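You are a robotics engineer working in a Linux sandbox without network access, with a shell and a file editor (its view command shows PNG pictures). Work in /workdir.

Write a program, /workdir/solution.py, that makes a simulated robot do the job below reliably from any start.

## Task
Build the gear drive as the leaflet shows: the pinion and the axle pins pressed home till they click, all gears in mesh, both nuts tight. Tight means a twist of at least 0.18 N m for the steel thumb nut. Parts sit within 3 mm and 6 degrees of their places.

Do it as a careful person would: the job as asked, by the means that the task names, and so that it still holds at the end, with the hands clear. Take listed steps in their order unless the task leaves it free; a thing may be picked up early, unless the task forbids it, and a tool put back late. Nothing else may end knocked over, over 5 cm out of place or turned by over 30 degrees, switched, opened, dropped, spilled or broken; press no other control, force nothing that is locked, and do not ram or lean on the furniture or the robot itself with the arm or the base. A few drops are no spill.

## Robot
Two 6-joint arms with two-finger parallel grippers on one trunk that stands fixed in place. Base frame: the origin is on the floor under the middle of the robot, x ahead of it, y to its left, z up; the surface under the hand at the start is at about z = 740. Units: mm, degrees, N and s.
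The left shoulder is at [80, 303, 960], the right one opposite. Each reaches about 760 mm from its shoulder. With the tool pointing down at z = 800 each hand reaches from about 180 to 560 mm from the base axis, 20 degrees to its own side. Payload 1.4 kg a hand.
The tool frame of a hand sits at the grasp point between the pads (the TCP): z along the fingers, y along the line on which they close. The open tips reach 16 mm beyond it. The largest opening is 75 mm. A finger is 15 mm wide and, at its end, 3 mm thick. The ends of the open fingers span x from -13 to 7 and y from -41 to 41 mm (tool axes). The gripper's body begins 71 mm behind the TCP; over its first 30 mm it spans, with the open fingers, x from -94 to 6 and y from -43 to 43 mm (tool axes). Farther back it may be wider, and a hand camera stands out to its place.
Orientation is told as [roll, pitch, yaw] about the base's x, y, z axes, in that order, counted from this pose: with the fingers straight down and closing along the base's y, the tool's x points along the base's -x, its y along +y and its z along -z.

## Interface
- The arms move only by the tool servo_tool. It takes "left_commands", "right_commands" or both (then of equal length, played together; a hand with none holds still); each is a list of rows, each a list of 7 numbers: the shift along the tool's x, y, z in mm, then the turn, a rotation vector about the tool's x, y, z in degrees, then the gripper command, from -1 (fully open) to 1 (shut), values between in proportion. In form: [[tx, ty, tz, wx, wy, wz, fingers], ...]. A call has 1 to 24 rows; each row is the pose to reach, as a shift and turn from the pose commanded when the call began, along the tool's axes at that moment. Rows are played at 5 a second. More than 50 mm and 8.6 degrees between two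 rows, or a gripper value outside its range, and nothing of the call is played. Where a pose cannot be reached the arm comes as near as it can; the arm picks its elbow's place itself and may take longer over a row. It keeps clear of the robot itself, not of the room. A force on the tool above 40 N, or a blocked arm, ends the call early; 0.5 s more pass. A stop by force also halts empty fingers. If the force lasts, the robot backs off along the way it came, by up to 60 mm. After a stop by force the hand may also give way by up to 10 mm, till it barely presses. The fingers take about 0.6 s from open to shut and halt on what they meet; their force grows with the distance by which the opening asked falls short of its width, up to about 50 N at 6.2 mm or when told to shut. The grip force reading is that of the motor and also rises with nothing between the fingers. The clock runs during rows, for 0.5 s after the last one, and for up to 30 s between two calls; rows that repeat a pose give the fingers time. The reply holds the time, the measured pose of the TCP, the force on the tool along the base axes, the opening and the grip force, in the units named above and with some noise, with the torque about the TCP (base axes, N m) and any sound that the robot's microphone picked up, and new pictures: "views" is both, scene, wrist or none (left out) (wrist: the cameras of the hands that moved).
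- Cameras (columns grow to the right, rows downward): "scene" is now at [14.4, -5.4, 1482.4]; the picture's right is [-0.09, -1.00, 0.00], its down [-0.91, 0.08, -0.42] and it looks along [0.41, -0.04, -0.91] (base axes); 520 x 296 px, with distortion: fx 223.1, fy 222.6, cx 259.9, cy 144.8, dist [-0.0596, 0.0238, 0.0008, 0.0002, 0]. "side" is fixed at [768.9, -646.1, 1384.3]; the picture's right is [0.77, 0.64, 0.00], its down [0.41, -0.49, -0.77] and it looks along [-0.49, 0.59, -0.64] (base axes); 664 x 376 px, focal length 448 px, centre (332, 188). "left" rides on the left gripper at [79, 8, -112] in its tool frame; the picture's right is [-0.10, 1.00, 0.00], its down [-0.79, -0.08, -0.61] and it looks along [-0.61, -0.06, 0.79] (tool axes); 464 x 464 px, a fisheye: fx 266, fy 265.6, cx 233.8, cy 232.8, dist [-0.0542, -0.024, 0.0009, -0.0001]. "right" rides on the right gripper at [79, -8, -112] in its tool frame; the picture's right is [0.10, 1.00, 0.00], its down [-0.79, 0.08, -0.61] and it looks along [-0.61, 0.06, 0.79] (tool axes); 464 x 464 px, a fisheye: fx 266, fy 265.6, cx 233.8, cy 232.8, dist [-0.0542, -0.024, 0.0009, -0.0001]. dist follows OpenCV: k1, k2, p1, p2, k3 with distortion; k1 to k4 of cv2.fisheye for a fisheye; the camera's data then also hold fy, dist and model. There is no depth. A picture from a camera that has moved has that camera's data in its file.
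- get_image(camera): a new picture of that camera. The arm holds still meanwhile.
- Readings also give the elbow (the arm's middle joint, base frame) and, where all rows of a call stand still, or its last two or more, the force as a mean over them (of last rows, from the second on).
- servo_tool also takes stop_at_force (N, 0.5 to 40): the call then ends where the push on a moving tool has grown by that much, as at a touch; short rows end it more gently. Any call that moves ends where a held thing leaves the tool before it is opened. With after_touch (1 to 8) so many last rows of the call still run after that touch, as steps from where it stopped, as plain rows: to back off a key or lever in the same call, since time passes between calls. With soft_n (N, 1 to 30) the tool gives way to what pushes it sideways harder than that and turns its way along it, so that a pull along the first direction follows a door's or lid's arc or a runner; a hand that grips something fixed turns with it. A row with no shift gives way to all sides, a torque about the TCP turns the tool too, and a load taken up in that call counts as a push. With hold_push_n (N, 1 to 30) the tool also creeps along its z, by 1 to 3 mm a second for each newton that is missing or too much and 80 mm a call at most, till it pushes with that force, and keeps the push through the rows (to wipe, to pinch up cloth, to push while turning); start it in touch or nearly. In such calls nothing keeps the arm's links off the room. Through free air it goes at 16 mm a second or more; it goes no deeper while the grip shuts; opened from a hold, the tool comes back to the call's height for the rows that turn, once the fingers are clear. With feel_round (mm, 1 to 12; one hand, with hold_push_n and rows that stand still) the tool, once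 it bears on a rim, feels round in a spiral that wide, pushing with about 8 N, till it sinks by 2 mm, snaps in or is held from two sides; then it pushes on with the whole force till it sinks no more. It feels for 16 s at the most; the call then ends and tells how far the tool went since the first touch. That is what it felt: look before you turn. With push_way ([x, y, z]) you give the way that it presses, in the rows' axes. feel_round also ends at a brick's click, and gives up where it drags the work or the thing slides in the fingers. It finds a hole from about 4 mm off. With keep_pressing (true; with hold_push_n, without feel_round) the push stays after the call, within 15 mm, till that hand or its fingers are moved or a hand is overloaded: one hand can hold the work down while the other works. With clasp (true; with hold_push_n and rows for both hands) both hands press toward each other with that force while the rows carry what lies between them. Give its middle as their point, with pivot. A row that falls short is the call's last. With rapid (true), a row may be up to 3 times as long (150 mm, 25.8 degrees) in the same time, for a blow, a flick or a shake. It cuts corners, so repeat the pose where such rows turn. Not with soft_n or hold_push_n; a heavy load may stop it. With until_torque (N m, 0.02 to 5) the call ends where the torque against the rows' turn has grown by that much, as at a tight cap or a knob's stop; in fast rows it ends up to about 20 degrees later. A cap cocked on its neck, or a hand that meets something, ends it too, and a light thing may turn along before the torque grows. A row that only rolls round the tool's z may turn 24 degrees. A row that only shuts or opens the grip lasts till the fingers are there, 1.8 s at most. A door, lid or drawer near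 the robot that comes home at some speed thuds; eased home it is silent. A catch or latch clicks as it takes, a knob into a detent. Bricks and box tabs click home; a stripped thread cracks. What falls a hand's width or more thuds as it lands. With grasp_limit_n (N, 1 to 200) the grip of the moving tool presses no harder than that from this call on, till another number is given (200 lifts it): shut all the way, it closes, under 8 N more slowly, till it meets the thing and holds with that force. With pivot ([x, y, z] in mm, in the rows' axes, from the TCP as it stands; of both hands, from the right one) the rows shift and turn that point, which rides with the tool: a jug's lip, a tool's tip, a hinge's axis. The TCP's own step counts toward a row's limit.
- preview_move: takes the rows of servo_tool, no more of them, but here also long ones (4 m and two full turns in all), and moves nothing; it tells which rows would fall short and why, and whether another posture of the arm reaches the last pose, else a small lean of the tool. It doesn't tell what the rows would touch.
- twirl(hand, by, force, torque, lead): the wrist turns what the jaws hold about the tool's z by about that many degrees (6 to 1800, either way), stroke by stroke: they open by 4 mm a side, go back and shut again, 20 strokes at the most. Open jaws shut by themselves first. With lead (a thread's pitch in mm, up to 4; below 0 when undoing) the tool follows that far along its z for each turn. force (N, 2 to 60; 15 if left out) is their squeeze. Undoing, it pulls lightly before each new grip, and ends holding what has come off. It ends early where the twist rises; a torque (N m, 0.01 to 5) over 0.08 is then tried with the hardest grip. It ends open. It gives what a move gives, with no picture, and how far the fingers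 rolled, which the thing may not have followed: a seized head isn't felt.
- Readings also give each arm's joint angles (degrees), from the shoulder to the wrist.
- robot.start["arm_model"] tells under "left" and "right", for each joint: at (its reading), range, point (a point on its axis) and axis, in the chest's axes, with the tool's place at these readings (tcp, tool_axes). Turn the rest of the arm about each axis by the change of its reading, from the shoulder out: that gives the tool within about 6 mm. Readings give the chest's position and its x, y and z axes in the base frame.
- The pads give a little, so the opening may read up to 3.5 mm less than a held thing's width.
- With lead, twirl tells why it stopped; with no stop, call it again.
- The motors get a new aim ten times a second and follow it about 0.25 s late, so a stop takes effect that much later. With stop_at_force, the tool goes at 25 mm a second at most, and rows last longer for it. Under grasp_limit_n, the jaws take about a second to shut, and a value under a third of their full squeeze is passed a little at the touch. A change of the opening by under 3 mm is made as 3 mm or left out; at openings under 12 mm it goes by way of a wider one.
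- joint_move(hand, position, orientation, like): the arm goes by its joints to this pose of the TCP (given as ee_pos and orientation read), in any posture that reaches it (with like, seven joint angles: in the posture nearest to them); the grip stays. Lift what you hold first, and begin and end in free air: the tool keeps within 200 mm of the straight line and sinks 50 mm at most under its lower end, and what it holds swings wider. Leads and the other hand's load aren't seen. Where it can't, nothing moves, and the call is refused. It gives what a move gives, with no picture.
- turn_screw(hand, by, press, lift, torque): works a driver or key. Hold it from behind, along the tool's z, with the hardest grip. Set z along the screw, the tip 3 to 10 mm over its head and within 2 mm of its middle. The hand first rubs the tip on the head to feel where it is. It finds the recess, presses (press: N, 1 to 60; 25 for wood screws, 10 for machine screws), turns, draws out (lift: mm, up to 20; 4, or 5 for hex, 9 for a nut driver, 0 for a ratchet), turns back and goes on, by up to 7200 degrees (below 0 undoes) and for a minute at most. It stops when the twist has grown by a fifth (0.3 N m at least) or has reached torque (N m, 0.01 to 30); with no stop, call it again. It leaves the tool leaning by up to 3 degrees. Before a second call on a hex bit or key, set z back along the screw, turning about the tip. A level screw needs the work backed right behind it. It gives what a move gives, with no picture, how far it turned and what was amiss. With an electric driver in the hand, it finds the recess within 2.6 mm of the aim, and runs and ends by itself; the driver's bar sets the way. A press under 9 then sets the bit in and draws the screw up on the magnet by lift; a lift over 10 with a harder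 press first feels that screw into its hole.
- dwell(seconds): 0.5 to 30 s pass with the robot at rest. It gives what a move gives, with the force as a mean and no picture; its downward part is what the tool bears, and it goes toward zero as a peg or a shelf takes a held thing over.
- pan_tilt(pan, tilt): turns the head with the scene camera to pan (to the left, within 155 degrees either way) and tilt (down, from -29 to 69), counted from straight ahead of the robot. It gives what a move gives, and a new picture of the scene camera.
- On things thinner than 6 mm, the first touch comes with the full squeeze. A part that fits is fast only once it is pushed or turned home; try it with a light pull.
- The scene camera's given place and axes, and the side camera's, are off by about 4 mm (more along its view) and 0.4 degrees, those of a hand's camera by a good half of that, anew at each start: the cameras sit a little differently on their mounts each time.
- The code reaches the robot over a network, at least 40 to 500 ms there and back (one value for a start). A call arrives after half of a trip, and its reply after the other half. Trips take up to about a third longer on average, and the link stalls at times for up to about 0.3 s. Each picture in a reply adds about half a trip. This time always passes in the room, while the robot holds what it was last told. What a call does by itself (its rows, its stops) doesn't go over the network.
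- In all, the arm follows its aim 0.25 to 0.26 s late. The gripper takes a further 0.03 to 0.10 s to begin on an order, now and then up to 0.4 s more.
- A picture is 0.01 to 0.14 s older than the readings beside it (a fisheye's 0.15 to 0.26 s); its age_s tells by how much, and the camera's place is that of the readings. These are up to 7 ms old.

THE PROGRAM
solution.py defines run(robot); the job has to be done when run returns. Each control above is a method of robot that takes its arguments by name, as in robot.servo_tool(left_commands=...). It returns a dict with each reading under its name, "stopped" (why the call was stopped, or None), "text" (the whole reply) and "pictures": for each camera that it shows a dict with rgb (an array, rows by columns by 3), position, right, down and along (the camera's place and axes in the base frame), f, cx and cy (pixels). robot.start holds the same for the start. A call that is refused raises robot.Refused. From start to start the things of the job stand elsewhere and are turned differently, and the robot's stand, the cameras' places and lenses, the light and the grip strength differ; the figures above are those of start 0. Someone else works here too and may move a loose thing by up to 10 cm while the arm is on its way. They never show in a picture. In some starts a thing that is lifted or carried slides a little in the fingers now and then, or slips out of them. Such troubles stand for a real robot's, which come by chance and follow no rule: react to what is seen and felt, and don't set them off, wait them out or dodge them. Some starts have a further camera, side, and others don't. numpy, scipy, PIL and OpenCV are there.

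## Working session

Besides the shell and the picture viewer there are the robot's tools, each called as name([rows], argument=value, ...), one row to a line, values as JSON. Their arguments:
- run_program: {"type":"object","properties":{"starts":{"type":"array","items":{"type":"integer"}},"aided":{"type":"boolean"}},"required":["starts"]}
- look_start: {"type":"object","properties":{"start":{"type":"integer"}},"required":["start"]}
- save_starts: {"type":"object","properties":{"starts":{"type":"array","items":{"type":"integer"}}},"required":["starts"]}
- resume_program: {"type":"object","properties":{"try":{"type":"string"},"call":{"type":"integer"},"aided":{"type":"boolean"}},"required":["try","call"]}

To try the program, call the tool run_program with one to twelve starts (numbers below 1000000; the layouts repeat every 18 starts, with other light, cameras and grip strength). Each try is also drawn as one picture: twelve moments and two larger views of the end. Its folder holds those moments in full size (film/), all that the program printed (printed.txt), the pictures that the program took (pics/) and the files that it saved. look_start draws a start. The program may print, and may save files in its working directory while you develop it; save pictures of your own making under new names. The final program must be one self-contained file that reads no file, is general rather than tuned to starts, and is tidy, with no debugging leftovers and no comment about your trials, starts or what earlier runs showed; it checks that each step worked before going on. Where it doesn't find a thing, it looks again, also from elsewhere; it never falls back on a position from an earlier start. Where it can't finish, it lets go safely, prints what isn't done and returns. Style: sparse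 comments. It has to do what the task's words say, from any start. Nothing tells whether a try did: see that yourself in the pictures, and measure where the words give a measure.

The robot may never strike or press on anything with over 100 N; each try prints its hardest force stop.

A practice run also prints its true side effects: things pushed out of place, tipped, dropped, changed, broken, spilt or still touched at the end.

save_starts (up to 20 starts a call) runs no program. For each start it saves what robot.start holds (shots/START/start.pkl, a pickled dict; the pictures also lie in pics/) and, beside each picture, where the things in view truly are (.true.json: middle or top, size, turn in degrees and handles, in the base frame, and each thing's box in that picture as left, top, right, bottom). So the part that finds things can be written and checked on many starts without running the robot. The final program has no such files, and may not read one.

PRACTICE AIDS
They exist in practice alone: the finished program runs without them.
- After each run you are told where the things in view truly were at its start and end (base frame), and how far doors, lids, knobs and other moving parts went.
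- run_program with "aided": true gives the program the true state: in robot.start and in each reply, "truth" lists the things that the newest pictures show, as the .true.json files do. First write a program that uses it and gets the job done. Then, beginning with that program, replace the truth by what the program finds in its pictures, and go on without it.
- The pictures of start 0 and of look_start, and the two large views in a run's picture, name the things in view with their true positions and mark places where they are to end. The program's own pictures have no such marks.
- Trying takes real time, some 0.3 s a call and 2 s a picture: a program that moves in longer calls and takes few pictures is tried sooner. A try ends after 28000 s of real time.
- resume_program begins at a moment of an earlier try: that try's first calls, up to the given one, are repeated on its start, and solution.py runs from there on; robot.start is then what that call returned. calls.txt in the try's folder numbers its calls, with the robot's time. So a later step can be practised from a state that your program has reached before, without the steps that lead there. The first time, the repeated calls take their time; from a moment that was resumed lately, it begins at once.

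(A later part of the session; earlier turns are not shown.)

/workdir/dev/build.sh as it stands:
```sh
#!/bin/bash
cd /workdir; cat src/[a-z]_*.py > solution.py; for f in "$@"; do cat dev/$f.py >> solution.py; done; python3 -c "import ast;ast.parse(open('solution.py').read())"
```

```bash
cd /workdir && cat src/h_find.py src/i_bench.py
```

```text
# ---------------------------------------------------------------- finding things

def find_plate(view, table):
    """The plate's pose in the robot's frame, from a picture of the head's camera."""
    pace = 4.0
    xs, ys = np.arange(60, 800, pace), np.arange(-500, 500, pace)
    points = moved(inverse(view.pose), grid(xs, ys, [table + DECK])).reshape(len(xs), len(ys), 3)
    top = sample(view.blurred(0.7), view.pixels(points))
    top /= np.median(top, (0, 1)) / MAT_COLOUR
    best = (0, None)
    for yaw in range(0, 360, 4):
        cells = grid(np.arange(-42, 43) * pace, np.arange(-42, 43) * pace, [0])
        x, y, _ = moved(spin(-yaw), cells).T
        model = np.where(((abs(x) < 130) & (abs(y) < 45))[:, None], (225, 195, 135), MAT_COLOUR)
        grey = (abs(np.hypot(x - RING, y) - 28) < 3.5) & (x < RING + 20)
        model[grey | (np.hypot(x[:, None] - SOCKETS, y[:, None]).min(1) < 9)] = 120
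        mask = ((abs(x) < 160) & (abs(y) < 80)).reshape(85, 85)
        model = (model.reshape(85, 85, 3) - model[mask.ravel()].mean(0)) * mask[..., None]
        match = cv2.matchTemplate(top, model.astype(np.float32), cv2.TM_CCORR)
        inside = mask.astype(np.float32)
        sums = np.dstack([cv2.matchTemplate(top[..., k], inside, cv2.TM_CCORR) for k in range(3)])
        spread = cv2.matchTemplate((top ** 2).sum(2), inside, cv2.TM_CCORR) - (sums ** 2).sum(2) / mask.sum()
        _, score, _, (j, i) = cv2.minMaxLoc(match / np.sqrt(np.maximum(spread, 1e5) * (model ** 2).sum()))
        if score > best[0]:
            best = (score, frame((xs[i + 42], ys[j + 42], table), yaw * UP))
    score, rough = best
    if score < 0.55:
        return None
    found = fit(view, Plate().edges, lambda values: inverse(view.pose) @ rough @ twist(values),
                np.diag([8, 8, 15, 0.05, 0.05, 3]) ** 2, reach=4)
    return rough @ twist(found.values) if found.share > 0.4 else None


CELL = 2.0
CELLS = np.arange(-470, 471, CELL), np.arange(-240, 241, CELL)


def from_above(views, tint, height):
    """A map of how well the pictures show this tint at this height, and of where they show anything."""
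    total = weight = np.float32(1e-12)
    for view in views:
        points = np.float32(moved(inverse(view.pose), grid(*CELLS, [height])))
        pixels = np.clip(view.pixels(points), 0, view.size - 1)
        nearness = sample(view.clear, pixels) * (100 / norm(points)) ** 4
        total, weight = total + nearness * sample(view.likeness(tint), pixels), weight + nearness
    seen = weight > 1e-4
    return [np.float32(image).reshape(len(CELLS[0]), -1) for image in (seen * total / weight, seen)]


def contrast(like, seen, inside, outside):
    """The mean likeness under one mask less that under another, at every place."""
    means = []
    for mask in (inside, outside):
        sums = [cv2.filter2D(image, -1, np.float32(mask / mask.sum())) for image in (like, seen)]
        means.append(sums[0] / np.maximum(sums[1], 0.75))
    return means[0] - means[1]


def candidates(shape, views):
    """Poses on the mat at which the colours suggest this shape, each with its score."""
    reach = 70 if isinstance(shape, Bar) else int(shape.badge[1] / CELL) + 5
    cells = CELL * grid(*2 * [np.arange(-reach, reach + 1)], [0]).reshape(2 * reach + 1, -1, 3)
    if isinstance(shape, Bar):
        maps, yaws = from_above(views, TINTS[shape.step], shape.rest + shape.height), np.arange(0, 180, 4)
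        beyond = [(abs(moved(spin(-yaw), cells)) - (128, 11, 99)).max(-1) for yaw in yaws]
        scores = np.array([contrast(*maps, out < 0, (out > 2) & (out < 10)) for out in beyond])
    else:
        inner, outer, *heights = shape.badge
        yaws, radii = [0], norm(cells)
        masks = (radii >= inner) & (radii <= outer), abs(radii - outer - 6) <= 2.5
        scores = np.mean([[contrast(*from_above(views, TINTS[shape.step], z), *masks)] for z in heights], 0)
    best = scores.max(0)
    peaks = np.argwhere((best == cv2.dilate(best, np.ones((9, 9)))) & (best > 0.15))
    found = [(best[i, j], frame((CELLS[0][i], CELLS[1][j], shape.rest), yaws[scores[:, i, j].argmax()] * UP))
             for i, j in peaks]
    return sorted(found, key=lambda pair: -pair[0])


def best_turn(view, shape, pose):
    """The turn about its axis at which the part's marks stand out most; pose is in the camera's frame."""
    marks, turns = shape.marks(), shape.turns
    points = moved(pose @ spin(turns), marks[:, :3])
    seen = sample(view.clear, view.pixels(points))
    if shape.teeth:
        local = moved(spin(turns), marks[:, :3]).reshape(-1, 3)
        seen *= ~blocked(local, inverse(pose)[:3, 3], shape.solid).reshape(seen.shape)
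    colours = np.log(sample(view.blurred(0.7), view.pixels(points)) + 8)
    score = 0
    for level in np.unique(marks[:, 2]) if shape.teeth else [marks[:, 2]]:
        weight = (seen * (marks[:, 2] == level))[..., None]
        mean = (weight * colours).sum((0, 1)) / (weight.sum() + 1e-6)
        score = score + (weight * (colours - mean) * marks[:, 3:]).sum((1, 2))
    return turns[np.argmax(score)]


def measure(view, shape, model, pose, spread, pivot=np.eye(4), fresh=False, scan=()):
    """Fits a part that is expected at pose in the camera's frame, give or take spread about its pivot.

    The fit is also started from each shift in scan.
    """
    def place(values):
        return pose @ pivot @ twist(values) @ inverse(pivot)

    def refine(start, reach):
        turn = spin(best_turn(view, shape, place(start)) if shape.teeth or fresh and shape.keyed else 0)
        found = fit(view, model, lambda values: place(values) @ turn, cov, start, reach)
        return place(found.values) @ turn, found

    cov = np.diag(spread) ** 2
    if shape.teeth:
        tries = [refine(fit(view, lambda eye, coarse: model(eye, True), place, cov).values, 2.5)]
    else:
        tries = [refine(np.zeros(6), None)]
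    if len(scan):
        tries += [refine(np.r_[shift, 0, 0, 0], 2) for shift in scan]
    elif tries[0][1].share < 0.62 and not fresh:
        wide = 0.7 * np.diag(spread)[np.array(spread) * (1, 1, 1, 0, 0, 0) > 0.9]
        tries += [refine(start, 2.5) for start in np.vstack([np.zeros(6), wide, -wide])]
    return max(tries, key=lambda pair: pair[1].score / (30 + norm(pair[1].values[:3])) if len(scan) else pair[1].hits.sum())


def upturned_pin(views, pose):
    """How much more the top of a pin in this pose looks like its dark foot than its other end does."""
    heights, steps = np.arange(0.5, PIN.height), []
    for view in views:
        to_camera = inverse(view.pose) @ pose
        eye = inverse(to_camera)[:3, 3]
        points = moved(to_camera, np.outer(heights, UP) + 4 * unit(eye * (1, 1, 0)))
        if norm(eye[:2]) > 0.3 * norm(eye) and view.shows(points).all():
            shades = np.log(sample(view.blurred(0.7), view.pixels(points))[:, 1] + 8)
            steps.append(np.convolve(shades, np.repeat((1, -1), 6) / 6, 'same'))
    step = np.median(steps, 0) if steps else 0 * heights
    return -step[48:62].min() - step[8:22].max()


def silhouettes(view, pose, points):
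    """A polygon for each cylinder of a surface, in sixteenths of a pixel."""
    pixels = np.int32(16 * view.pixels(moved(inverse(view.pose) @ pose, points)))
    return [cv2.convexHull(rims) for rims in pixels.reshape(-1, 24, 2)]


def painted(size, polygons, corner=(0, 0)):
    canvas = np.zeros(size, np.uint8)
    for polygon in polygons:
        cv2.fillConvexPoly(canvas, polygon - 16 * np.int32(corner), 1, shift=4)
    return canvas > 0


def evidence(view, shape, known):
    """How much each pixel of the table speaks for and against the part; known poses and cylinders say little."""
    like = np.maximum(np.max([view.likeness(TINTS[step]) for step in shape.colours], 0) - 0.12, 0) / 0.88
    weight = view.clear * cv2.fillPoly(0 * like, [np.int32(view.pixels(moved(inverse(view.pose), TABLE)))], 1)
    for pose, cylinders in known:
        for polygon in silhouettes(view, pose, surface(np.add(cylinders, (0, 0, 1.5, -1, 1.5)))):
            if np.ptp(polygon, 0).max() < 16 * 250 and (mask := painted(like.shape, [polygon])).any():
                weight[mask] *= like[mask] * (np.quantile(like[mask], 0.75) < 0.26)
    return like * weight, np.maximum((1 - like) * weight, 0.15 * (1 - weight))


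def blobs(views, clues):
    """Places in space at which several pictures show the part's colour, the likeliest first."""
    axes = np.arange(-460, 461, 4), np.arange(-232, 233, 4), np.arange(5, 90, 7)
    total, count = 0, 1.5
    for view, (pro, con) in zip(views, clues):
        points = np.float32(moved(inverse(view.pose), grid(*axes)))
        pixels = np.clip(view.pixels(points), 0, view.size - 1)
        near = sample(view.clear, pixels) * (norm(points) < 380)
        total, count = total + near * sample(cv2.GaussianBlur(pro - 0.5 * con, (0, 0), 2), pixels), count + near
    aloft = (abs(grid(*axes)) > (150, 70, 30)) @ (1, 1, 2) > 2
    scores = np.reshape(total / count - aloft, [len(axis) for axis in axes]) - axes[2] / 1000
    best = np.float32(scores.max(2))
    peaks = np.argwhere((best == cv2.dilate(best, np.ones((13, 13)))) & (best > 0.08))
    peaks = sorted(peaks, key=lambda peak: -best[tuple(peak)])
    return [np.array([axes[0][i], axes[1][j], axes[2][scores[i, j].argmax()]]) for i, j in peaks]


def fit_blob(shape, views, clues, place):
    """The pose near a place in which the part's outline best covers its colour, and how well it does.

    A pose in which the part would tip further, or would float, counts for less.
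    """
    def pose_of(values):
        x, y, rise, azimuth, tip, roll = values
        turns = spin(azimuth) @ frame(turn=np.outer(tip + np.array([0, -1.5, 1.5, -4, 4, -10, 10]), (0, 1, 0))) @ spin(roll * shape.keyed)
        heights = -moved(turns, points - centre)[..., 2].min(1)
        rise = max(rise, 0)
        floating = min(rise, abs(rise - DECK), 3) if abs(x) < 135 and abs(y) < 50 else min(rise, 8)
        doubt = 0.8 * min((heights[0] - heights.min()) / size, 0.1) + 0.008 * floating
        return frame((x, y, rise + heights[0])) @ turns[0] @ frame(-centre), doubt

    def misfit(values):
        (pose, doubt), both, either = pose_of(values), 0, 1
        for view, corner, pro, con in crops:
            mask = painted(pro.shape, silhouettes(view, pose, points), corner)
            both, either = both + pro[mask].sum(), either + pro.sum() + con[mask].sum()
        return doubt - both / either

    x, y, radius, foot, top = np.transpose(shape.cylinders)
    centre = np.average(np.c_[x, y, (foot + top) / 2], 0, radius ** 2 * (top - foot))
    points, crops = surface(shape.cylinders), []
    size = norm(points - centre).max()
    for view, (pro, con) in sorted(zip(views, clues), key=lambda pair: norm(pair[0].pose[:3, 3] - place)):
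        middle = moved(inverse(view.pose), place)
        if len(crops) < 4 and norm(middle) < 380 and view.shows(middle[None])[0]:
            pixel, half = view.pixels(middle), (1.5 * size + 6) * view.focal[0] / norm(middle)
            (left, top), (right, bottom) = np.int32(np.maximum([pixel - half, pixel + half], 0))
            crops.append((view, (left, top), pro[top:bottom, left:right], con[top:bottom, left:right]))
    if len(crops) < 2:
        return 0, None
    bounds = [(c - 0.7 * size - 4, c + 0.7 * size + 4) for c in place[:2]]
    bounds += [(max(-6, place[2] - 2 * size), place[2] + 4), (-200, 200)]
    found = min((differential_evolution(misfit, bounds + [tips, (-200, 200)], seed=0, popsize=8, maxiter=50, polish=False)
                 for tips in [(-10, 100), (80, 190)][:len(shape.cylinders)]), key=lambda found: found.fun)
    return -found.fun, pose_of(found.x)[0]


# ---------------------------------------------------------------- the workplace

HOME = np.array([-35, -8, 104, 76, 90, 0.0])
SURE, LIKELY = 0.45, 0.52
ON_MAT = (3, 3, 0.7, 0.2, 0.2, 3)


@dataclass(eq=False)
class Thing:
    """A thing is fixed if it is not to be fetched, lost if it is not at its pose, astray if it has fallen over."""
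    shape: Shape
    pose: np.ndarray
    fixed: bool = False
    lost: bool = False
    astray: bool = False

    def gap(self, points):
        return cylinder_gap(moved(inverse(self.pose), points.reshape(-1, 3)), self.shape.cylinders).reshape(points.shape[:-1])


class Bench:
    """Both arms and what is known of the things before them."""

    def __init__(self, robot):
        self.robot = robot
        self.arms = [Arm(robot, 'left'), Arm(robot, 'right')]
        self.plate = Thing(Plate(), np.eye(4), True)
        self.things = []
        self.wanted = dict(KIT)
        self.random = np.random.default_rng(0)

    def gap(self, arm, poses, opening, without=(), load=None):
        """The least room round the hand in each of these poses, the mat aside."""
        points = hand_points(round(opening))
        if load:
            points = np.vstack([points, moved(load.pose, surface(load.shape.cylinders))])
        points = moved(np.reshape(poses, (-1, 4, 4)), points)
        gaps = room_gap(points, arm.chain.base)
        for thing in [self.plate] + self.things:
            if thing not in without:
                near = (norm(points - thing.pose[:3, 3]) < extent(thing.shape) + 25)
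                gaps[near] = np.minimum(gaps[near], thing.gap(points[near]))
        return gaps.min(1, initial=25)

    def lowest(self, arm, poses, opening=None):
        points = hand_points(round(arm.opening if opening is None else opening))
        if arm.held:
            points = np.vstack([points, moved(arm.held.pose, surface(arm.held.shape.cylinders))])
        return moved(poses, points)[..., 2].min(-1)

    def above(self, arm, pose, height):
        """A pose this much higher; beside the plinth it is also farther from that."""
        beside = moved(inverse(arm.chain.base), pose[:3, 3])[0] < PLINTH[1, 0] + 40
        aside = np.multiply.outer(beside * np.minimum(0.75 * height, 27), arm.chain.stand[:3, 0])
        return frame(aside) @ raised(pose, height)

    def way_up(self, arm, joints, floor):
        """Joints that lift the hand and its load above floor, straight up as far as that goes."""
        path, pose = [joints], arm.chain.pose(joints)
        heights = np.arange(20, floor - self.lowest(arm, pose) + 20, 20)
        if len(heights):
            for higher, solved in zip(*arm.chain.solve(self.above(arm, pose, heights), joints)):
                if not (solved and higher[2] > 28):
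                    break
                path.append(higher)
        while self.lowest(arm, arm.chain.pose(path[-1])) < floor - 1 and len(path) < 30:
            path.append(np.minimum(path[-1] + (0, -3, 0, 3, 0, 0), arm.chain.limits[:, 1] - 3))
        return path

    def travel(self, arm, goal, settle=False, **options):
        """Moves to these joints over everything that stands in the way."""
        ending = arm.run_up(goal) if settle else [goal]
        opening = max(arm.opening, options.get('opening') or 0)
        for floor in (80, 115, 160, 210):
            up, down = self.way_up(arm, arm.joints, floor), self.way_up(arm, ending[0], floor)
            count = int(abs(down[-1] - up[-1]).max() / 1.5) + 2
            across = arm.chain.pose(np.linspace(up[-1], down[-1], count))
            if min(self.gap(arm, across, opening, load=arm.held).min(), self.lowest(arm, across).min()) > 16:
                break
        else:
            raise Trouble(f'there is no free way for the {arm.side} arm')
        shares = (1 - np.cos(np.linspace(0, np.pi, count // 4 + 2)[1:, None])) / 2
        arm.follow(up[1:] + list(up[-1] + shares * (down[-1] - up[-1])) + down[-2::-1] + list(ending[1:]),
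                   learn=settle, **options)

    def park(self, arm):
        if abs(arm.joints - HOME).max() > 5:
            self.travel(arm, HOME, hold=0)
            arm.jump(HOME)

    def use(self, arm):
        for other in self.arms:
            if other is not arm:
                self.park(other)

    def unhidden(self, thing, edges, eye):
        """The edges of a thing that no other thing hides."""
        for other in [self.plate] + self.things:
            if other is not thing and not other.lost:
                to_other = inverse(other.pose) @ thing.pose
                wider = np.array(other.shape.cylinders, float) + (0, 0, 1, 0, 0.5)
                edges = edges[~blocked(moved(to_other, edges[:, :3]), moved(to_other, eye), wider)]
        return edges

    def sight_plate(self, arm, view):
        """Corrects the arm's model by where the picture shows the plate."""
        cov = arm.chain.doubt(arm.joints, arm.mount)[1]
        vague = np.trace(cov[:3, :3]) > 30
        for attempt in range(8 if vague else 1):
            start = self.random.multivariate_normal(np.zeros(6), cov) if attempt else None
            found = fit(view, lambda eye, coarse: self.unhidden(self.plate, Plate().edges(eye, coarse), eye),
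                        lambda values: inverse(view.pose @ twist(values)), cov, start)
            if found.share > 0.65 and found.hits.sum() > (120 if vague else 40):
                arm.chain.learn(arm.joints, arm.mount, found.values, found.cov)
                view.pose = arm.pose @ arm.mount
                return True
        return False

    def showing(self, view, thing):
        """The share of a thing's edges that a picture can show."""
        pose = inverse(view.pose) @ thing.pose
        edges = thing.shape.edges(inverse(pose)[:3, 3], True)
        free = self.unhidden(thing, edges, inverse(pose)[:3, 3])
        return view.shows(moved(pose, free[:, :3])).sum() / len(edges)

    def sight(self, view, thing, spread, fresh=False):
        """Where the picture shows a standing thing, and how well it fits there."""
        pose, found = measure(view, thing.shape,
                              lambda eye, coarse: self.unhidden(thing, thing.shape.edges(eye, coarse), eye),
                              inverse(view.pose) @ thing.pose, spread, fresh=fresh)
        return view.pose @ pose, found

    def confirm(self, views, thing, fresh=False):
        """Checks a loose thing in its best picture and corrects its pose. Gives the share of edges found."""
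        ranks = [(self.showing(view, thing), norm(view.pose[:3, 3] - thing.pose[:3, 3]), view) for view in views]
        showing, distance, view = max(ranks, key=lambda rank: rank[0] ** 2 / rank[1])
        if showing < 0.55 or distance > 480:
            return None
        pose, found = max((self.sight(view, thing, ON_MAT, anew) for anew in {fresh, fresh or thing.shape.keyed}),
                          key=lambda pair: pair[1].hits.sum())
        if thing.shape is NUT and distance < 260:
            seen, upturned = measure(view, NUT, NUT.upturned_edges, inverse(view.pose) @ thing.pose, ON_MAT)
            if upturned.share > max(found.share, 0.65):
                thing.pose, thing.astray = frame((*(view.pose @ seen)[:2, 3], 0)) @ NUT.flip, True
                return upturned.share
        if found.share > SURE:
            thing.pose = frame((*pose[:2, 3], thing.pose[2, 3]), heading(pose) * UP)
            if thing.shape is PIN and upturned_pin([view], thing.pose) > 0.2:
                thing.pose, thing.astray = thing.pose @ PIN.flip, True
        return found.share

    def update(self, views, near=np.inf, strict=True):
        """Checks the loose things in these pictures, and searches them for what is missing."""
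        def least(shape):
            return shape.certain if strict else LIKELY

        for thing in self.things:
            distance = min(norm(view.pose[:3, 3] - thing.pose[:3, 3]) for view in views)
            if distance < near and not (thing.fixed or thing.astray):
                share = self.confirm(views, thing)
                thing.lost = thing.lost if share is None else share < (least(thing.shape) if thing.lost else SURE)
        for shape in PARTS:
            count = self.wanted[shape.name]
            missing = count - len(self.loose(shape))
            if missing <= 0:
                continue
            finds = []
            for score, pose in [pair for pair in candidates(shape, views) if self.vacant(pair[1][:3, 3])][:missing + 3]:
                thing = Thing(shape, pose)
                share = self.confirm(views, thing, fresh=True) or 0
                footless = shape is PIN and abs(upturned_pin(views, thing.pose)) < 0.2
                if share > least(shape) and score * share > 0.22 and not footless:
                    finds.append((score * share, thing))
            for _, thing in sorted(finds, key=lambda pair: -pair[0]):
                if len(self.loose(shape)) < count and self.vacant(thing.pose[:3, 3]):
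                    self.register(thing)

    def register(self, thing):
        """Takes in a find, in place of the nearest lost thing of its kind."""
        if lost := self.lost(thing.shape):
            self.things.remove(min(lost, key=lambda other: norm(other.pose[:3, 3] - thing.pose[:3, 3])))
        self.things.append(thing)

    def lost(self, shape):
        return [thing for thing in self.things if thing.shape.name == shape.name and thing.lost]

    def loose(self, shape):
        return [thing for thing in self.things if thing.shape.name == shape.name and not (thing.fixed or thing.lost)]

    def vacant(self, place):
        column = np.array([(*place[:2], z) for z in (3, 14)])
        return ((abs(place[0]) > 133 or abs(place[1]) > 48)
                and all(thing.lost or thing.gap(column).min() > 3 for thing in self.things))

    def viewpoints(self, arm, spots, tilts, height):
        """Joints from which the hand's camera sees one of these spots."""
        options = grid(range(len(spots)), np.arange(0, 360, 20), tilts)
        poses = hand_pose((0, 0, height), options[:, 1], options[:, 2])
        eyes, ways = moved(poses, arm.mount[None, :3, 3])[:, 0], poses[:, :3, :3] @ (-0.26, 0, 0.97)
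        seen = eyes - ways * eyes[:, 2:] / ways[:, 2:]
        shifts = np.c_[np.array(spots, float)[options[:, 0].astype(int), :2] - seen[:, :2], np.zeros(len(seen))]
        poses = frame(shifts) @ poses
        joints, good = arm.chain.reach(poses)
        good &= ~behind_plinth(*(moved(inverse(arm.chain.base), points + shifts) for points in (seen, eyes)))
        good &= arm.misgiving(poses) < 0.7
        good[good] = (self.gap(arm, poses[good], 75) > 20) & (self.lowest(arm, poses[good], 75) > height - 45)
        return joints[good], options[good]

    def find_stand(self):
        for arm in self.arms:
            arm.jump(HOME)
        for pan, tilt in ((0, 60), (15, 55), (-15, 55), (0, 45), (0, 68)):
            plate = find_plate(View(self.robot.pan_tilt(pan=pan, tilt=tilt)['pictures']['scene']), 745)
            if plate is not None:
                for arm in self.arms:
                    arm.chain.stand = arm.chain.base = inverse(plate)
                return
        raise Trouble('the base plate is not to be seen')

    def calibrate(self, arm):
        """Looks at the plate from the postures in which the arm's model is least sure."""
        self.use(arm)
        seen = mounted = 0
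        for attempt in range(14):
            if seen < 2:
                joints, options = self.viewpoints(arm, [(0, 0)], (10, 25), 170)
                order = np.argsort(abs(wrapped(options[:, 1] - 90)) + abs(joints[:, 5]) / 2 + options[:, 2])
                goal = joints[order[attempt % len(order)]]
            else:
                joints, _ = self.viewpoints(arm, [(-50, 0), (50, 0)], (-15, 0, 20, 40), 135)
                goal = max(joints, key=lambda q: np.linalg.slogdet(arm.chain.doubt(q, arm.mount)[1])[1])
            self.travel(arm, goal, hold=3, opening=75)
            view = arm.view()
            mounted += mounted < 3 and arm.fit_mount(view)
            seen += mounted and self.sight_plate(arm, view)
            if seen == 8:
                return
        if seen < 4:
            raise Trouble(f'the {arm.side} camera does not find the plate')
```

```bash
cd /workdir && cat src/d_shapes.py src/f_arm.py src/g_room.py
```

```text
# ---------------------------------------------------------------- the things

DECK = 11.6
SOCKET_TOP = 25.5
SOCKETS = (-0.28, -36.88, -73.48)
RING = 50.25
RING_TOP = 19.7
SHAFT = -14.0
STUDS = (-114.05, 114.25)
STUD_TOP = 93.6
THREAD_TOP = 85.0
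THREAD_PITCH = 1.25
MAT = grid(np.arange(-400, 401, 20), np.arange(-180, 191, 20), [0])
MAT = MAT[(abs(MAT[:, 0]) > 150) | (abs(MAT[:, 1]) > 65)]
TABLE = outline(np.array([(-1, -1), (1, -1), (1, 1), (-1, 1), (-1, -1)]) * (480, 231), 0, gap=10)[:, :3]

# Log of red and of blue over green, less that of the mat.
TINTS = {LIGHT: (-0.125, 0.17), GREY: (-0.125, 0.17), DARK: (-0.11, 0.15, -0.4), RED: (0.42, 0.12),
         YELLOW: (0, -0.5), ORANGE: (0.32, -0.36), BLUE: (-0.31, 0.39), WOOD: (0.11, -0.17)}


@dataclass
class Grip:
    """Where a part is held: the fingertips stay above floor and first open by spare beyond its width.

    The pads' middle lies along the part's x axis by ahead, and past the part, as the camera looks, by beyond.
    """
    width: float
    floor: float
    spare: float = 10
    yaws: tuple = tuple(range(0, 360, 15))
    cost: float = 0
    ahead: float = 0
    beyond: float = 0

    def hand(self, yaw, tilt):
        angle = np.radians(tilt)
        height = self.floor + 7 * (abs(np.cos(angle)) + abs(np.sin(angle)))
        middle = np.multiply.outer(height, UP) + (self.ahead, 0, 0) + self.beyond * radial(yaw)
        return hand_pose(middle, yaw, tilt) @ frame(-PAD)


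@dataclass
class Pinch(Grip):
    """A hold on a part that lies anyhow, with the pads' middle at this place of the part's frame."""
    middle: np.ndarray = None

    def hand(self, yaw, tilt):
        return hand_pose(self.middle, yaw, tilt) @ frame((self.beyond, 0, 0) - PAD)


class Shape:
    """What all things have: rest is the height at which they wait, feet the points that meet their mates.

    certain is the share of its edges that a thing shows only if it stands upright. With the hand tilted by more
    than steepest, it is not seen well enough for its mate.
    """
    keyed, teeth, rest, certain, steepest = False, 0, 0, 0.66, 90
    feet = [(0, 0, 0)]

    @property
    def slender(self):
        return self.height > 50

    @property
    def set_tilts(self):
        """The hand's tilts at which it can stand the thing on the mat."""
        return (-54, 58) if self.slender else (-34, 49)

    @property
    def colours(self):
        return [GREY if self.step == DARK else self.step]


class Plate(Shape):
    name = 'base plate'
    cylinders = ([(x, 0, 8.8, DECK, SOCKET_TOP) for x in SOCKETS] + [(x, 0, 4, DECK, STUD_TOP) for x in STUDS])
    fittings = ([(RING + x, y, 3, DECK, RING_TOP) for x, y, _ in 28 * radial(np.arange(52, 309, 12))]
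                + [(x, y, 8, 0, DECK) for x in range(-78, 79, 12) for y in (-51, 51)]
                + [(x, y, 9, 0, DECK) for x in (-139, 139) for y in range(-24, 25, 12)])

    def edges(self, eye, coarse):
        rows = [arc((114.3, -28, DECK), 4.6, RED)]
        for s in (-1, 1):
            rows += [line((-118, 44.87 * s, DECK), (118, 44.87 * s, DECK), (0, s, 0), PALE, 3),
                     line((130 * s, -33, DECK), (130 * s, 33, DECK), (s, 0, 0), PALE, 3)]
        for k, corner in enumerate([(118, 33), (-118, 33), (-118, -33), (118, -33)]):
            rows.append(arc((*corner, DECK), 12, PALE, 90 * k, 90 * k + 90, 2.5))
        rims = [arc((x, 0, SOCKET_TOP - 0.1), 8.8, GREY, gap=1.5) for x in SOCKETS]
        rims += [arc((RING, 0, RING_TOP), radius, GREY, 52, 308, 2) for radius in (30.73, 25.3)]
        rims[-1][:, 6:9] *= -1
        rims = np.vstack(rims)
        if coarse:
            rows.append(rims[~facing(rims, eye)])
        else:
            rows += [top_rim(rims, eye)] + [arc((x, 0, SOCKET_TOP - 0.1), 4.25, DARK, gap=1.5) for x in SOCKETS]
        edges = np.vstack(rows)
        return edges[~blocked(edges[:, :3], eye, self.cylinders)]


class Round(Shape):
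    """A part that stands on its axis, as levels of (radius, foot, top, teeth).

    Its badge is a ring (inner radius, outer radius, heights) that shows its colour from above.
    """
    turns = np.arange(-90, 90, 0.5)

    def __init__(self, name, step, bore, levels, badge, *grips):
        self.name, self.step, self.bore, self.levels, self.badge = name, step, bore, levels, badge
        self.grips = [*grips, *(replace(grip, beyond=3.5, cost=grip.cost + 20) for grip in grips)]
        self.height = levels[-1][2]
        self.flip = frame(self.height * UP, (0, 180, 0))
        self.teeth = levels[0][3]
        self.cylinders = [(0, 0, radius, foot, top) for radius, foot, top, _ in levels]
        self.solid = [(0, 0, radius - 3.7 * (teeth > 0), foot, top) for radius, foot, top, teeth in levels]

    def edges(self, eye, coarse):
        rows, crease = [], ANY if norm(eye) < 180 and self is not PINION else LIGHT
        for radius, foot, top, teeth in self.levels:
            if teeth == 10 and (coarse or norm(eye) > 220 if foot else coarse and norm(eye) < 180):
                continue
            if teeth and not coarse:
                rows.append(cog(teeth, radius, foot, top, eye, LIGHT if foot else self.step))
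            else:
                rows.append(drum((0, 0), radius - 1.8 * (teeth > 0), foot, top, eye, self.step, crease))
        if self.bore:
            rows.append(arc((0, 0, self.height), self.bore, DARK, gap=0.8))
        edges = np.vstack(rows)
        edges = edges[~blocked(edges[:, :3], eye, self.solid)]
        if self is SLEEVE and not coarse:
            edges[(edges[:, 2] == self.height) & (edges[:, 5] == 0), 9:] = ANY
        before_itself = blocked(edges[:, :3], 2 * edges[:, :3] - eye, self.solid)
        edges[before_itself & (edges[:, 9:] == self.step).all(1), 9:] = ANY
        return edges[edges[:, 9:].any(1)] if coarse else edges

    def marks(self):
        """Points that tell its turn, each with the colour by which it stands out."""
        rows = [np.zeros((0, 6))]
        for radius, foot, top, teeth in self.levels:
            for k in range(2 * teeth):
                colour = LIGHT if foot else np.add(LIGHT, self.step) / 2
                sign = (-1) ** (k + (teeth > 10))
                rows.append(np.r_[(radius - 1.6) * radial(k * 180 / teeth) + top * UP, sign * np.array(colour)])
        return np.vstack(rows)


class Nut(Round):
    """Its wall mirrors the room, so only its top shows."""
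    certain = 0.8

    def edges(self, eye, coarse):
        return np.vstack([arc((0, 0, self.height), self.levels[-1][0], GREY if coarse else ANY),
                          arc((0, 0, self.height), self.bore, ANY, gap=0.8)])

    def upturned_edges(self, eye, coarse):
        (hub, _, waist, _), (radius, _, top, _) = self.levels
        rows = [arc((0, 0, top - waist), radius, GREY if coarse else ANY), arc((0, 0, top), self.bore, ANY, gap=0.8)]
        edges = np.vstack(rows if coarse else rows + [arc((0, 0, top), hub, ANY, gap=0.8)])
        return edges[~blocked(edges[:, :3], eye, [(0, 0, hub, top - waist, top)])]


class Pin(Round):
    """A polished pin with a chamfered top and a dark foot, with or without the wooden holder in which it stands."""

    def edges(self, eye, coarse):
        radius, foot, top, _ = self.levels[-1]
        rows = [arc((0, 0, top), 2.85, GREY if coarse else ANY, gap=0.5)]
        if foot:
            holder = drum((0, 0), self.levels[0][0], 0, foot, eye, WOOD)
            rows += [holder[facing(holder, eye) <= (holder[:, 2] == foot)], arc((0, 0, foot), 4.3, -np.array(WOOD))]
        elif not coarse:
            shoulder = arc((0, 0, 13.9), radius, LIGHT, gap=0.6)
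            rows += [flanks((0, 0), radius, 14, top - 2, eye, ANY)[::2], shoulder[shoulder[:, :2] @ unit(eye[:2]) > 1.8]]
        edges = np.vstack(rows)
        return edges[(edges[:, 2] == top) | ~blocked(edges[:, :3], eye, self.solid)]


class Motor(Shape):
    """Its x axis points to the terminal block."""
    name, step, keyed, height, badge = 'motor', RED, True, 36, (19, 25, 20.3)
    turns, colours = np.arange(0, 360, 3), [RED, LIGHT]
    grips = [Grip(67.2, 4, 7.8, (0, 180)), Grip(5.7, 25, cost=60, ahead=SHAFT)]
    cylinders = [(0, 0, 24.5, 0, 20.3), (SHAFT, 0, 2.85, 20, 36), (0, 27.5, 6, 19.6, 20.5), (0, -27.5, 6, 19.6, 20.5)]
    cylinders += [(x, y, radius, 4, top) for x, radius, top in ((26, 7, 19.8), (34, 6.5, 19.2), (43, 4.5, 13))
                  for y in (-6, 6)]

    def edges(self, eye, coarse):
        rim = drum((0, 0), 24.57, 3, 20.3, eye, RED)
        side = abs(np.degrees(np.arctan2(rim[:, 1], rim[:, 0])))
        rows = [rim[(side > 36) & (abs(side - 90) > 22) & (rim[:, 2] > 3)], arc((0, 0, 20.7), 19.57, -np.array(RED)),
                line((40, -11.9, 19.26), (40, 11.9, 19.26), (1, 0, 0), LIGHT, 1.2)]
        for s in (-1, 1):
            rows += [line((24, 13.52 * s, 19.9), (30, 13.52 * s, 19.9), (0, s, 0), LIGHT, 1.2),
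                     line((31, 11.9 * s, 19.26), (40, 11.9 * s, 19.26), (0, s, 0), LIGHT, 1.2),
                     outline(s * np.array([(8, 24), (4.3, 33.6), (-4.3, 33.6), (-8, 24)]), 20.6, ANY, 1.5)]
        if not coarse:
            rows += [arc((SHAFT, 0, 36), 2.85, LIGHT), arc((SHAFT, 0, 22.4), 5.27, TEAL)]
        edges = np.vstack(rows)
        return edges[~blocked(edges[:, :3], eye, self.cylinders[:2])]

    def marks(self):
        block = [(x, y, 19.5, *np.add(LIGHT, GREY)) for x in (28, 33, 38) for y in (-8, 0, 8)]
        return np.array(block + [(SHAFT + x, y, 22.4, *TEAL) for x, y, _ in 4 * radial(np.arange(0, 360, 45))])


class Bar(Shape):
    """Its x axis points to the red dot."""
    name, step, keyed, height = 'bridge bar', GREY, True, 6
    turns = np.array([0, 180])
    feet = [(x, 0, 0) for x in STUDS]
    cylinders = [(x, 0, 11.3, 0, 6) for x in np.linspace(-117, 117, 24)]

    def __init__(self, rest):
        self.rest, self.grips = rest, [Grip(22.4, max(-8, 2.2 - rest), 12, (0, 180))]

    def edges(self, eye, coarse):
        corners = [(128.3, -11.25), (128.3, 11.25), (-128.3, 11.25), (-128.3, -11.25), (128.3, -11.25)]
        rows = [outline(corners, 6, GREY if coarse else ANY, 2.5), arc((92.2, 0, 6), 4.7, RED)]
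        return np.vstack(rows + [arc((x, 0, 6), 4.27, ANY) for x in STUDS + SOCKETS])

    def marks(self):
        return np.array([(92.2 + x, y, 6, *RED) for x, y, _ in 2.5 * radial(np.arange(0, 360, 45))])


class Rests(Shape):
    """The two blocks on which the bar waits, in the bar's frame."""
    name, height = 'rests', 0
    cylinders = [(x, y, 5.5, -12.2, 0) for x in (-70, 70) for y in range(-16, 17, 8)]


MOTOR = Motor()
BAR, LYING_BAR = Bar(12.2), Bar(0)
RESTS = Rests()
PINION = Round('pinion', LIGHT, 0, [(11.5, 0, 10.8, 10), (6.9, 10.8, 19, 0)], (0, 9, 14), Grip(13.8, 11.8, 7))
PINION.steepest = 16
PIN = Pin('axle pin', GREY, 0, [(4, 0, 69, 0)], (0, 3, 69), Grip(8, 46))
STOOD_PIN = Pin('axle pin', WOOD, 0, [(11.17, 0, 13, 0), (4, 13, 69, 0)], (5, 11, 13), Grip(8, 46))
HOLDER = Round('pin holder', WOOD, 4.3, [(11.17, 0, 13, 0)], (5, 11, 13))
SPACERS = [Round(f'{colour} spacer', step, 4.27, [(6.95, 0, height, 0)], (0, 7, height - 3),
                 Grip(13.9, max(2.4, height - 18)), Grip(13.9, height - 7, 7, cost=15))
           for colour, step, height in (('yellow', YELLOW, 12), ('orange', ORANGE, 20), ('blue', BLUE, 28))]
GEARS = [Round(f'{colour} gear', step, 4, [(27.4, 0, 5.8, 26), (11.2, 5.8, 15, 10), (6.9, 15, height, 0)],
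               (8, 26, 6), Grip(13.8, floor, 7))
         for colour, step, height, floor in (('yellow', YELLOW, 32, 17.5), ('orange', ORANGE, 24, 15.8))]
GEARS.append(Round('blue gear', BLUE, 3.95, [(27.25, 0, 6, 26), (15.72, 15.3, 16, 0)], (8, 26, 6), Grip(31.4, 7.2)))
SLEEVE = Round('sleeve', DARK, 4.55, [(7.7, 0, 59, 0)], (0, 7.7, 3, 30, 57), Grip(15.4, 35), Grip(15.4, 14, cost=15))
NUT = Nut('thumb nut', GREY, 4.1, [(8, 0, 4.6, 0), (13.66, 4.6, 11.5, 0)], (5, 13.5, 12), Grip(27, 3))
STAND = Round('wooden ring', WOOD, 0, [(17, 0, 13, 0)], (9, 15, 10))
PARTS = [MOTOR, BAR, *GEARS, *SPACERS, NUT, PINION, STOOD_PIN, SLEEVE, PIN, LYING_BAR]
KIT = {shape.name: 1 for shape in PARTS} | {NUT.name: 2, PIN.name: 3, SLEEVE.name: 2}


# ---------------------------------------------------------------- moving an arm

RUN_UP = np.array([0.7, 1.0, 1.0, 1.3, 1.3, 1.3])
STIFFNESS = np.radians([80, 80, 80, 15, 10, 10])
FRICTION_PER_LOAD = np.array([0, 0.1, 0, 0, 0, 0])
WIND_UP = np.array([0.09, 0.06, 0.02, 0.10, 0.16, 0.17])


class Arm:
    """Moves a hand by its joints, allowing for their friction."""

    def __init__(self, robot, side):
        self.robot, self.side = robot, side
        self.chain = Chain(robot.start['arm_model'][side], np.array(robot.start['chest position']))
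        self.heard = ''
        self.take(robot.start)
        self.grip = -1.0
        self.lags = np.array([[-0.55, -0.55, -0.55, -0.7, -0.85, -0.7], [0.55, 0.4, 0.5, 0.9, 0.85, 0.7]])
        self.mount = inverse(self.chain.read(self.joints)) @ View(robot.start['pictures'][side]).pose
        self.mount_cov = np.diag([2, 2, 2.5, 0.2, 0.2, 0.2]) ** 2
        self.held = None
        self.mishaps = []

    @property
    def pose(self):
        return self.chain.pose(self.joints)

    def take(self, reply, aim=None):
        """Reads a reply. The links trail the motors by a part of what the motors trail their aim."""
        def value(name):
            return np.array(reply[f'{self.side}_{name}'], float)

        turn = Rotation.from_euler('xyz', value('orientation'), degrees=True).as_rotvec(degrees=True)
        reading = frame(value('ee_pos'), turn) @ FINGERS_DOWN
        self.motors = self.chain.solve(reading, value('joint angles')[self.chain.turning], true=False)[0]
        self.aim = self.motors if aim is None else np.array(aim, float)
        self.joints = self.motors - WIND_UP * (self.aim - self.motors)
        self.joints[0] -= 0.14 * np.tanh((self.aim - self.motors)[0] / 0.2)
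        self.opening = float(value('opening'))
        force = value('mean force' if f'{self.side}_mean force' in reply else 'ft_force')
        self.force = self.chain.stand[:3, :3] @ force
        self.torque = self.chain.stand[:3, :3] @ value('torque')
        self.reply = reply
        self.heard += str(reply.get('heard', ''))

    def jump(self, joints):
        """A move by the joints, after which the commanded pose is known again."""
        pose = self.chain.read(joints)
        like = np.zeros(7)
        like[self.chain.turning] = joints
        angles = Rotation.from_matrix((pose @ FINGERS_DOWN)[:3, :3]).as_euler('xyz', degrees=True)
        with suppress(self.robot.Refused):
            self.take(self.robot.joint_move(hand=self.side, position=pose[:3, 3].tolist(),
                                            orientation=angles.tolist(), like=like.tolist()), joints)

    def play(self, commands, opening=None, hold=2, **options):
        """Commands these joints, a row each; long steps are divided."""
        if opening is not None:
            self.grip = float(np.clip(1 - opening / 37.5, -1, 1))
        low, high = self.chain.limits.T
        path = [self.aim]
        for goal in np.clip(np.reshape(commands, (-1, 6)), low + 0.5, high - 0.5):
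            poses = self.chain.read(np.linspace(path[-1], goal, 9))
            steps = 8 * untwist(inverse(poses[:-1]) @ poses[1:])
            count = int(np.r_[norm(steps[:, :3]) / 42, norm(steps[:, 3:]) / 7.5, abs(goal - path[-1]) / 9].max()) + 1
            path += list(np.linspace(path[-1], goal, count + 1)[1:])
        path = path[1:] + [path[-1]] * hold
        end = self.chain.pose(path[-1])
        for part in np.array_split(path, -(-len(path) // 24)):
            rows = untwist(inverse(self.chain.read(self.aim)) @ self.chain.read(part))
            commands = {f'{self.side}_commands': np.c_[rows, np.full(len(rows), self.grip)].tolist()}
            try:
                self.take(self.robot.servo_tool(**commands, **options), part[-1])
            except self.robot.Refused as refusal:
                raise Trouble(f'a move of the {self.side} arm was refused: {refusal}') from refusal
            remarks = [key for key in self.reply if 'out of reach' in key]
            if self.reply['stopped'] or remarks:
                why = self.reply['stopped'] or remarks[0]
                self.mishaps.append(end)
                self.take(self.reply)
                self.jump(self.motors)
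                raise Trouble(f'the {self.side} arm was stopped: {why}')

    def lag(self, joints, ways):
        """How far the aims must lead the joints to keep them moving these ways."""
        return (np.where(ways > 0, self.lags[1], self.lags[0])
                + ways * FRICTION_PER_LOAD * abs(self.chain.loads(joints)))

    def follow(self, path, learn=False, **options):
        """Leads each joint along the path by its lag; a joint that is to rest is led by less."""
        path = np.reshape(path, (-1, 6))
        steps = np.diff(np.vstack([self.joints, path]), axis=0)
        idle = abs(path - self.joints).max(0) < 0.2
        ways, commands = np.where(self.aim > self.joints, 1, -1), []
        for joints, step in zip(path, steps):
            ways = np.where(idle | (abs(step) < 0.01), ways, np.sign(step))
            lag = self.lag(joints, ways)
            commands.append(np.where(idle, self.joints + 0.55 * lag, joints + lag))
        self.play(commands, **options)
        if learn:
            for i in np.flatnonzero(~idle):
                self.lags[int(ways[i] > 0), i] += 0.5 * np.clip(path[-1, i] - self.joints[i], -0.5, 0.5)

    def rest(self, **options):
        self.follow([self.joints], **options)

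    def straight(self, goal, pace):
        """Joints along a straight line to a pose, slower toward its end."""
        start = self.pose
        shift = goal[:3, 3] - start[:3, 3]
        turn = untwist(goal @ inverse(start))[3:]
        length = max(norm(shift), 4 * norm(turn), 1)
        left = [0.0]
        while left[-1] < length:
            left.append(left[-1] + min(pace, 1.2 + 0.3 * left[-1]))
        shares = 1 - np.array(left[-2::-1]) / left[-1]
        poses = frame(turn=np.outer(shares, turn)) @ start
        poses[:, :3, 3] = start[:3, 3] + np.outer(shares, shift)
        path, solved = self.chain.solve(poses, self.joints)
        if not solved.all():
            raise Trouble(f'the {self.side} arm cannot follow a straight line there')
        return path

    def glide(self, goal, pace=8, **options):
        self.follow(self.straight(goal, pace), **options)

    def sinking(self, joints):
        """How the joints turn while the hand sinks by a millimetre."""
        return np.linalg.solve(self.chain.jacobian(joints), [0, 0, -1, 0, 0, 0])

    def run_up(self, joints):
        """A short, slow path to these joints that loads them the way a descent will."""
        sink = self.sinking(joints)
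        ways = np.where(abs(sink) > 0.015, np.sign(sink), np.where(self.aim > self.joints, 1, -1))
        back = ways * np.maximum(RUN_UP, 8 * abs(sink))
        return joints - np.outer([1, *np.linspace(1, 0, 8)], back)

    def joints_for(self, goal):
        joints, solved = self.chain.solve(goal, self.joints)
        if not solved:
            raise Trouble(f'the {self.side} arm does not reach there')
        return joints

    def miss(self, goal):
        """How far the held part's foot, or else the pads, are from where they should be."""
        points = moved(self.held.pose, self.held.shape.feet) if self.held else [PAD]
        misses = moved(goal, points) - moved(self.pose, points)
        return misses[norm(misses[:, :2]).argmax()]

    def settle(self, goal, tolerance, **options):
        """Runs up to a pose till the hand is within tolerance of it sideways."""
        for attempt in range(4):
            self.follow(self.run_up(self.joints_for(goal)), learn=True, hold=1, **options)
            if norm(self.miss(goal)[:2]) < tolerance * (1 + attempt / 3):
                break

    def press(self, goal, force):
        """Aims each joint beyond the pose by as much as a push straight down takes of it."""
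        joints = self.joints_for(goal)
        jacobian = self.chain.jacobian(joints)
        push = -force * UP
        torques = (push @ np.degrees(jacobian[:3]) + np.cross(goal[:3, :3] @ PAD, push) @ jacobian[3:]) / 1000
        lead = self.lag(joints, np.sign(torques)) * np.minimum(1, abs(torques) / 0.3)
        self.play(np.linspace(self.aim, joints + lead + torques / STIFFNESS * (1 + WIND_UP), 5)[1:], hold=3)

    def misgiving(self, poses):
        """How like each pose is to those in which something has gone wrong."""
        likeness = np.zeros(len(poses))
        for pose in self.mishaps:
            turn = norm(untwist(inverse(pose) @ poses)[:, 3:])
            likeness += np.exp(-(norm(poses[:, :2, 3] - pose[:2, 3]) / 70) ** 2 - (turn / 20) ** 2)
        return likeness

    def view(self):
        """The hand camera's picture. It is older than the readings, so it counts only if the arm was at rest."""
        for _ in range(0 if self.side in self.reply.get('pictures', {}) else 4):
            before = self.pose
            self.play([self.aim], hold=0, views='wrist')
            if norm(untwist(inverse(before) @ self.pose) * (1, 1, 1, 3, 3, 3)) < 1.2:
                break
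        view = View(self.reply['pictures'][self.side])
        self.chain.loosen(self.joints)
        view.pose, view.mount, view.opening = self.pose @ self.mount, self.mount, self.opening
        view.on_robot = inverse(self.chain.base) @ view.pose
        if self.held:
            view.held = [(self.held.pose, self.held.shape.cylinders)]
        view.balance(MAT)
        return view

    def fit_mount(self, view):
        """Finds the camera's place on the hand from the open fingers."""
        view.mount = None
        edges = finger_edges(self.opening)
        starts = np.pad(grid(*3 * [(0, -2, 2)]), ((0, 0), (0, 3))) * np.sqrt(np.diag(self.mount_cov))
        found = max((fit(view, lambda eye, coarse: edges, lambda values: inverse(self.mount @ twist(values)),
                         self.mount_cov, start, reach=8) for start in starts), key=lambda found: found.share)
        if found.share > 0.5:
            self.mount, self.mount_cov = self.mount @ twist(found.values), found.cov
        view.pose, view.mount = self.pose @ self.mount, self.mount
        return found.share > 0.5


# ---------------------------------------------------------------- keeping clear

def box_points(low, high, gap):
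    axes = [np.linspace(a, b, int(np.ceil((b - a) / gap)) + 1) for a, b in zip(low, high)]
    points = grid(*axes)
    return points[((points == low) | (points == high)).any(1)]


@cache
def hand_points(opening):
    """Points on the fingers, the gripper's body, the camera and the wrist."""
    points = [box_points((-94, -43, -66), (6, 43, -66), 7.2), box_points((-94, -43, -101), (6, 43, -80), 21.5),
              box_points((70, -20, -136), (101, 20, -105), 11),
              box_points((-80, -36, -240), (-8, 36, -120), 36), box_points((0, -10, -126), (70, 10, -116), 20)]
    for depth in np.r_[0:60:5, 59, 62, 66, 76]:
        back, inner, outer = finger_back(depth), opening / 2, opening / 2 + finger_thickness(depth)
        ring = grid(np.linspace(back, 7, int((7 - back) / (5 + depth / 10)) + 2), np.linspace(inner, outer, 2 + depth // 25))
        ring = ring[np.isin(ring[:, 0], (back, 7)) | np.isin(ring[:, 1], (inner, outer))]
        ring = np.c_[ring, np.full(len(ring), 16 - depth)]
        points += [ring, ring * (1, -1, 1)]
    return np.vstack(points)


def box_gap(points, low, high):
    outside = np.maximum(low - points, points - high)
    return norm(np.maximum(outside, 0)) + np.minimum(outside.max(-1), 0)


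def cylinder_gap(points, cylinders):
    x, y, radius, foot, top = np.asarray(cylinders, float).T
    side = np.hypot(points[..., :1] - x, points[..., 1:2] - y) - radius
    end = np.maximum(foot - points[..., 2:], points[..., 2:] - top)
    return (np.hypot(np.maximum(side, 0), np.maximum(end, 0)) + np.minimum(np.maximum(side, end), 0)).min(-1)


def room_gap(points, robot):
    """Room between points and the plate with its cleats, the leaflet, the robot's plinth and its arms' feet."""
    x, y, z = np.moveaxis(points, -1, 0)
    leaflet = np.maximum(0.86 * (245 - y) + 0.51 * z, abs(x) - 215)
    ring = np.maximum(abs(np.hypot(x - RING, y) - 28) - 2.8, z - RING_TOP)
    in_robot = moved(inverse(robot), points)
    plate = [box_gap(points, (-a, -b, -5), (a, b, DECK)) for a, b in ((131, 46), (83, 57), (145, 32))]
    return np.minimum.reduce([*plate, ring, leaflet - 10, box_gap(in_robot, *PLINTH),
                              cylinder_gap(in_robot, [(60, side, 70, 857, 1020) for side in (-300, 300)])])


def extent(shape):
    x, y, radius, _, top = np.asarray(shape.cylinders, float).T
    return np.hypot(np.hypot(x, y) + radius, top).max()


def surface(cylinders):
    return np.vstack([(x, y, z) + radius * radial(np.arange(0, 360, 30))
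                      for x, y, radius, foot, top in cylinders for z in (foot, top)])
```

```bash
cd /workdir && dev/build.sh wrap x15
```

```text
(no output)
```

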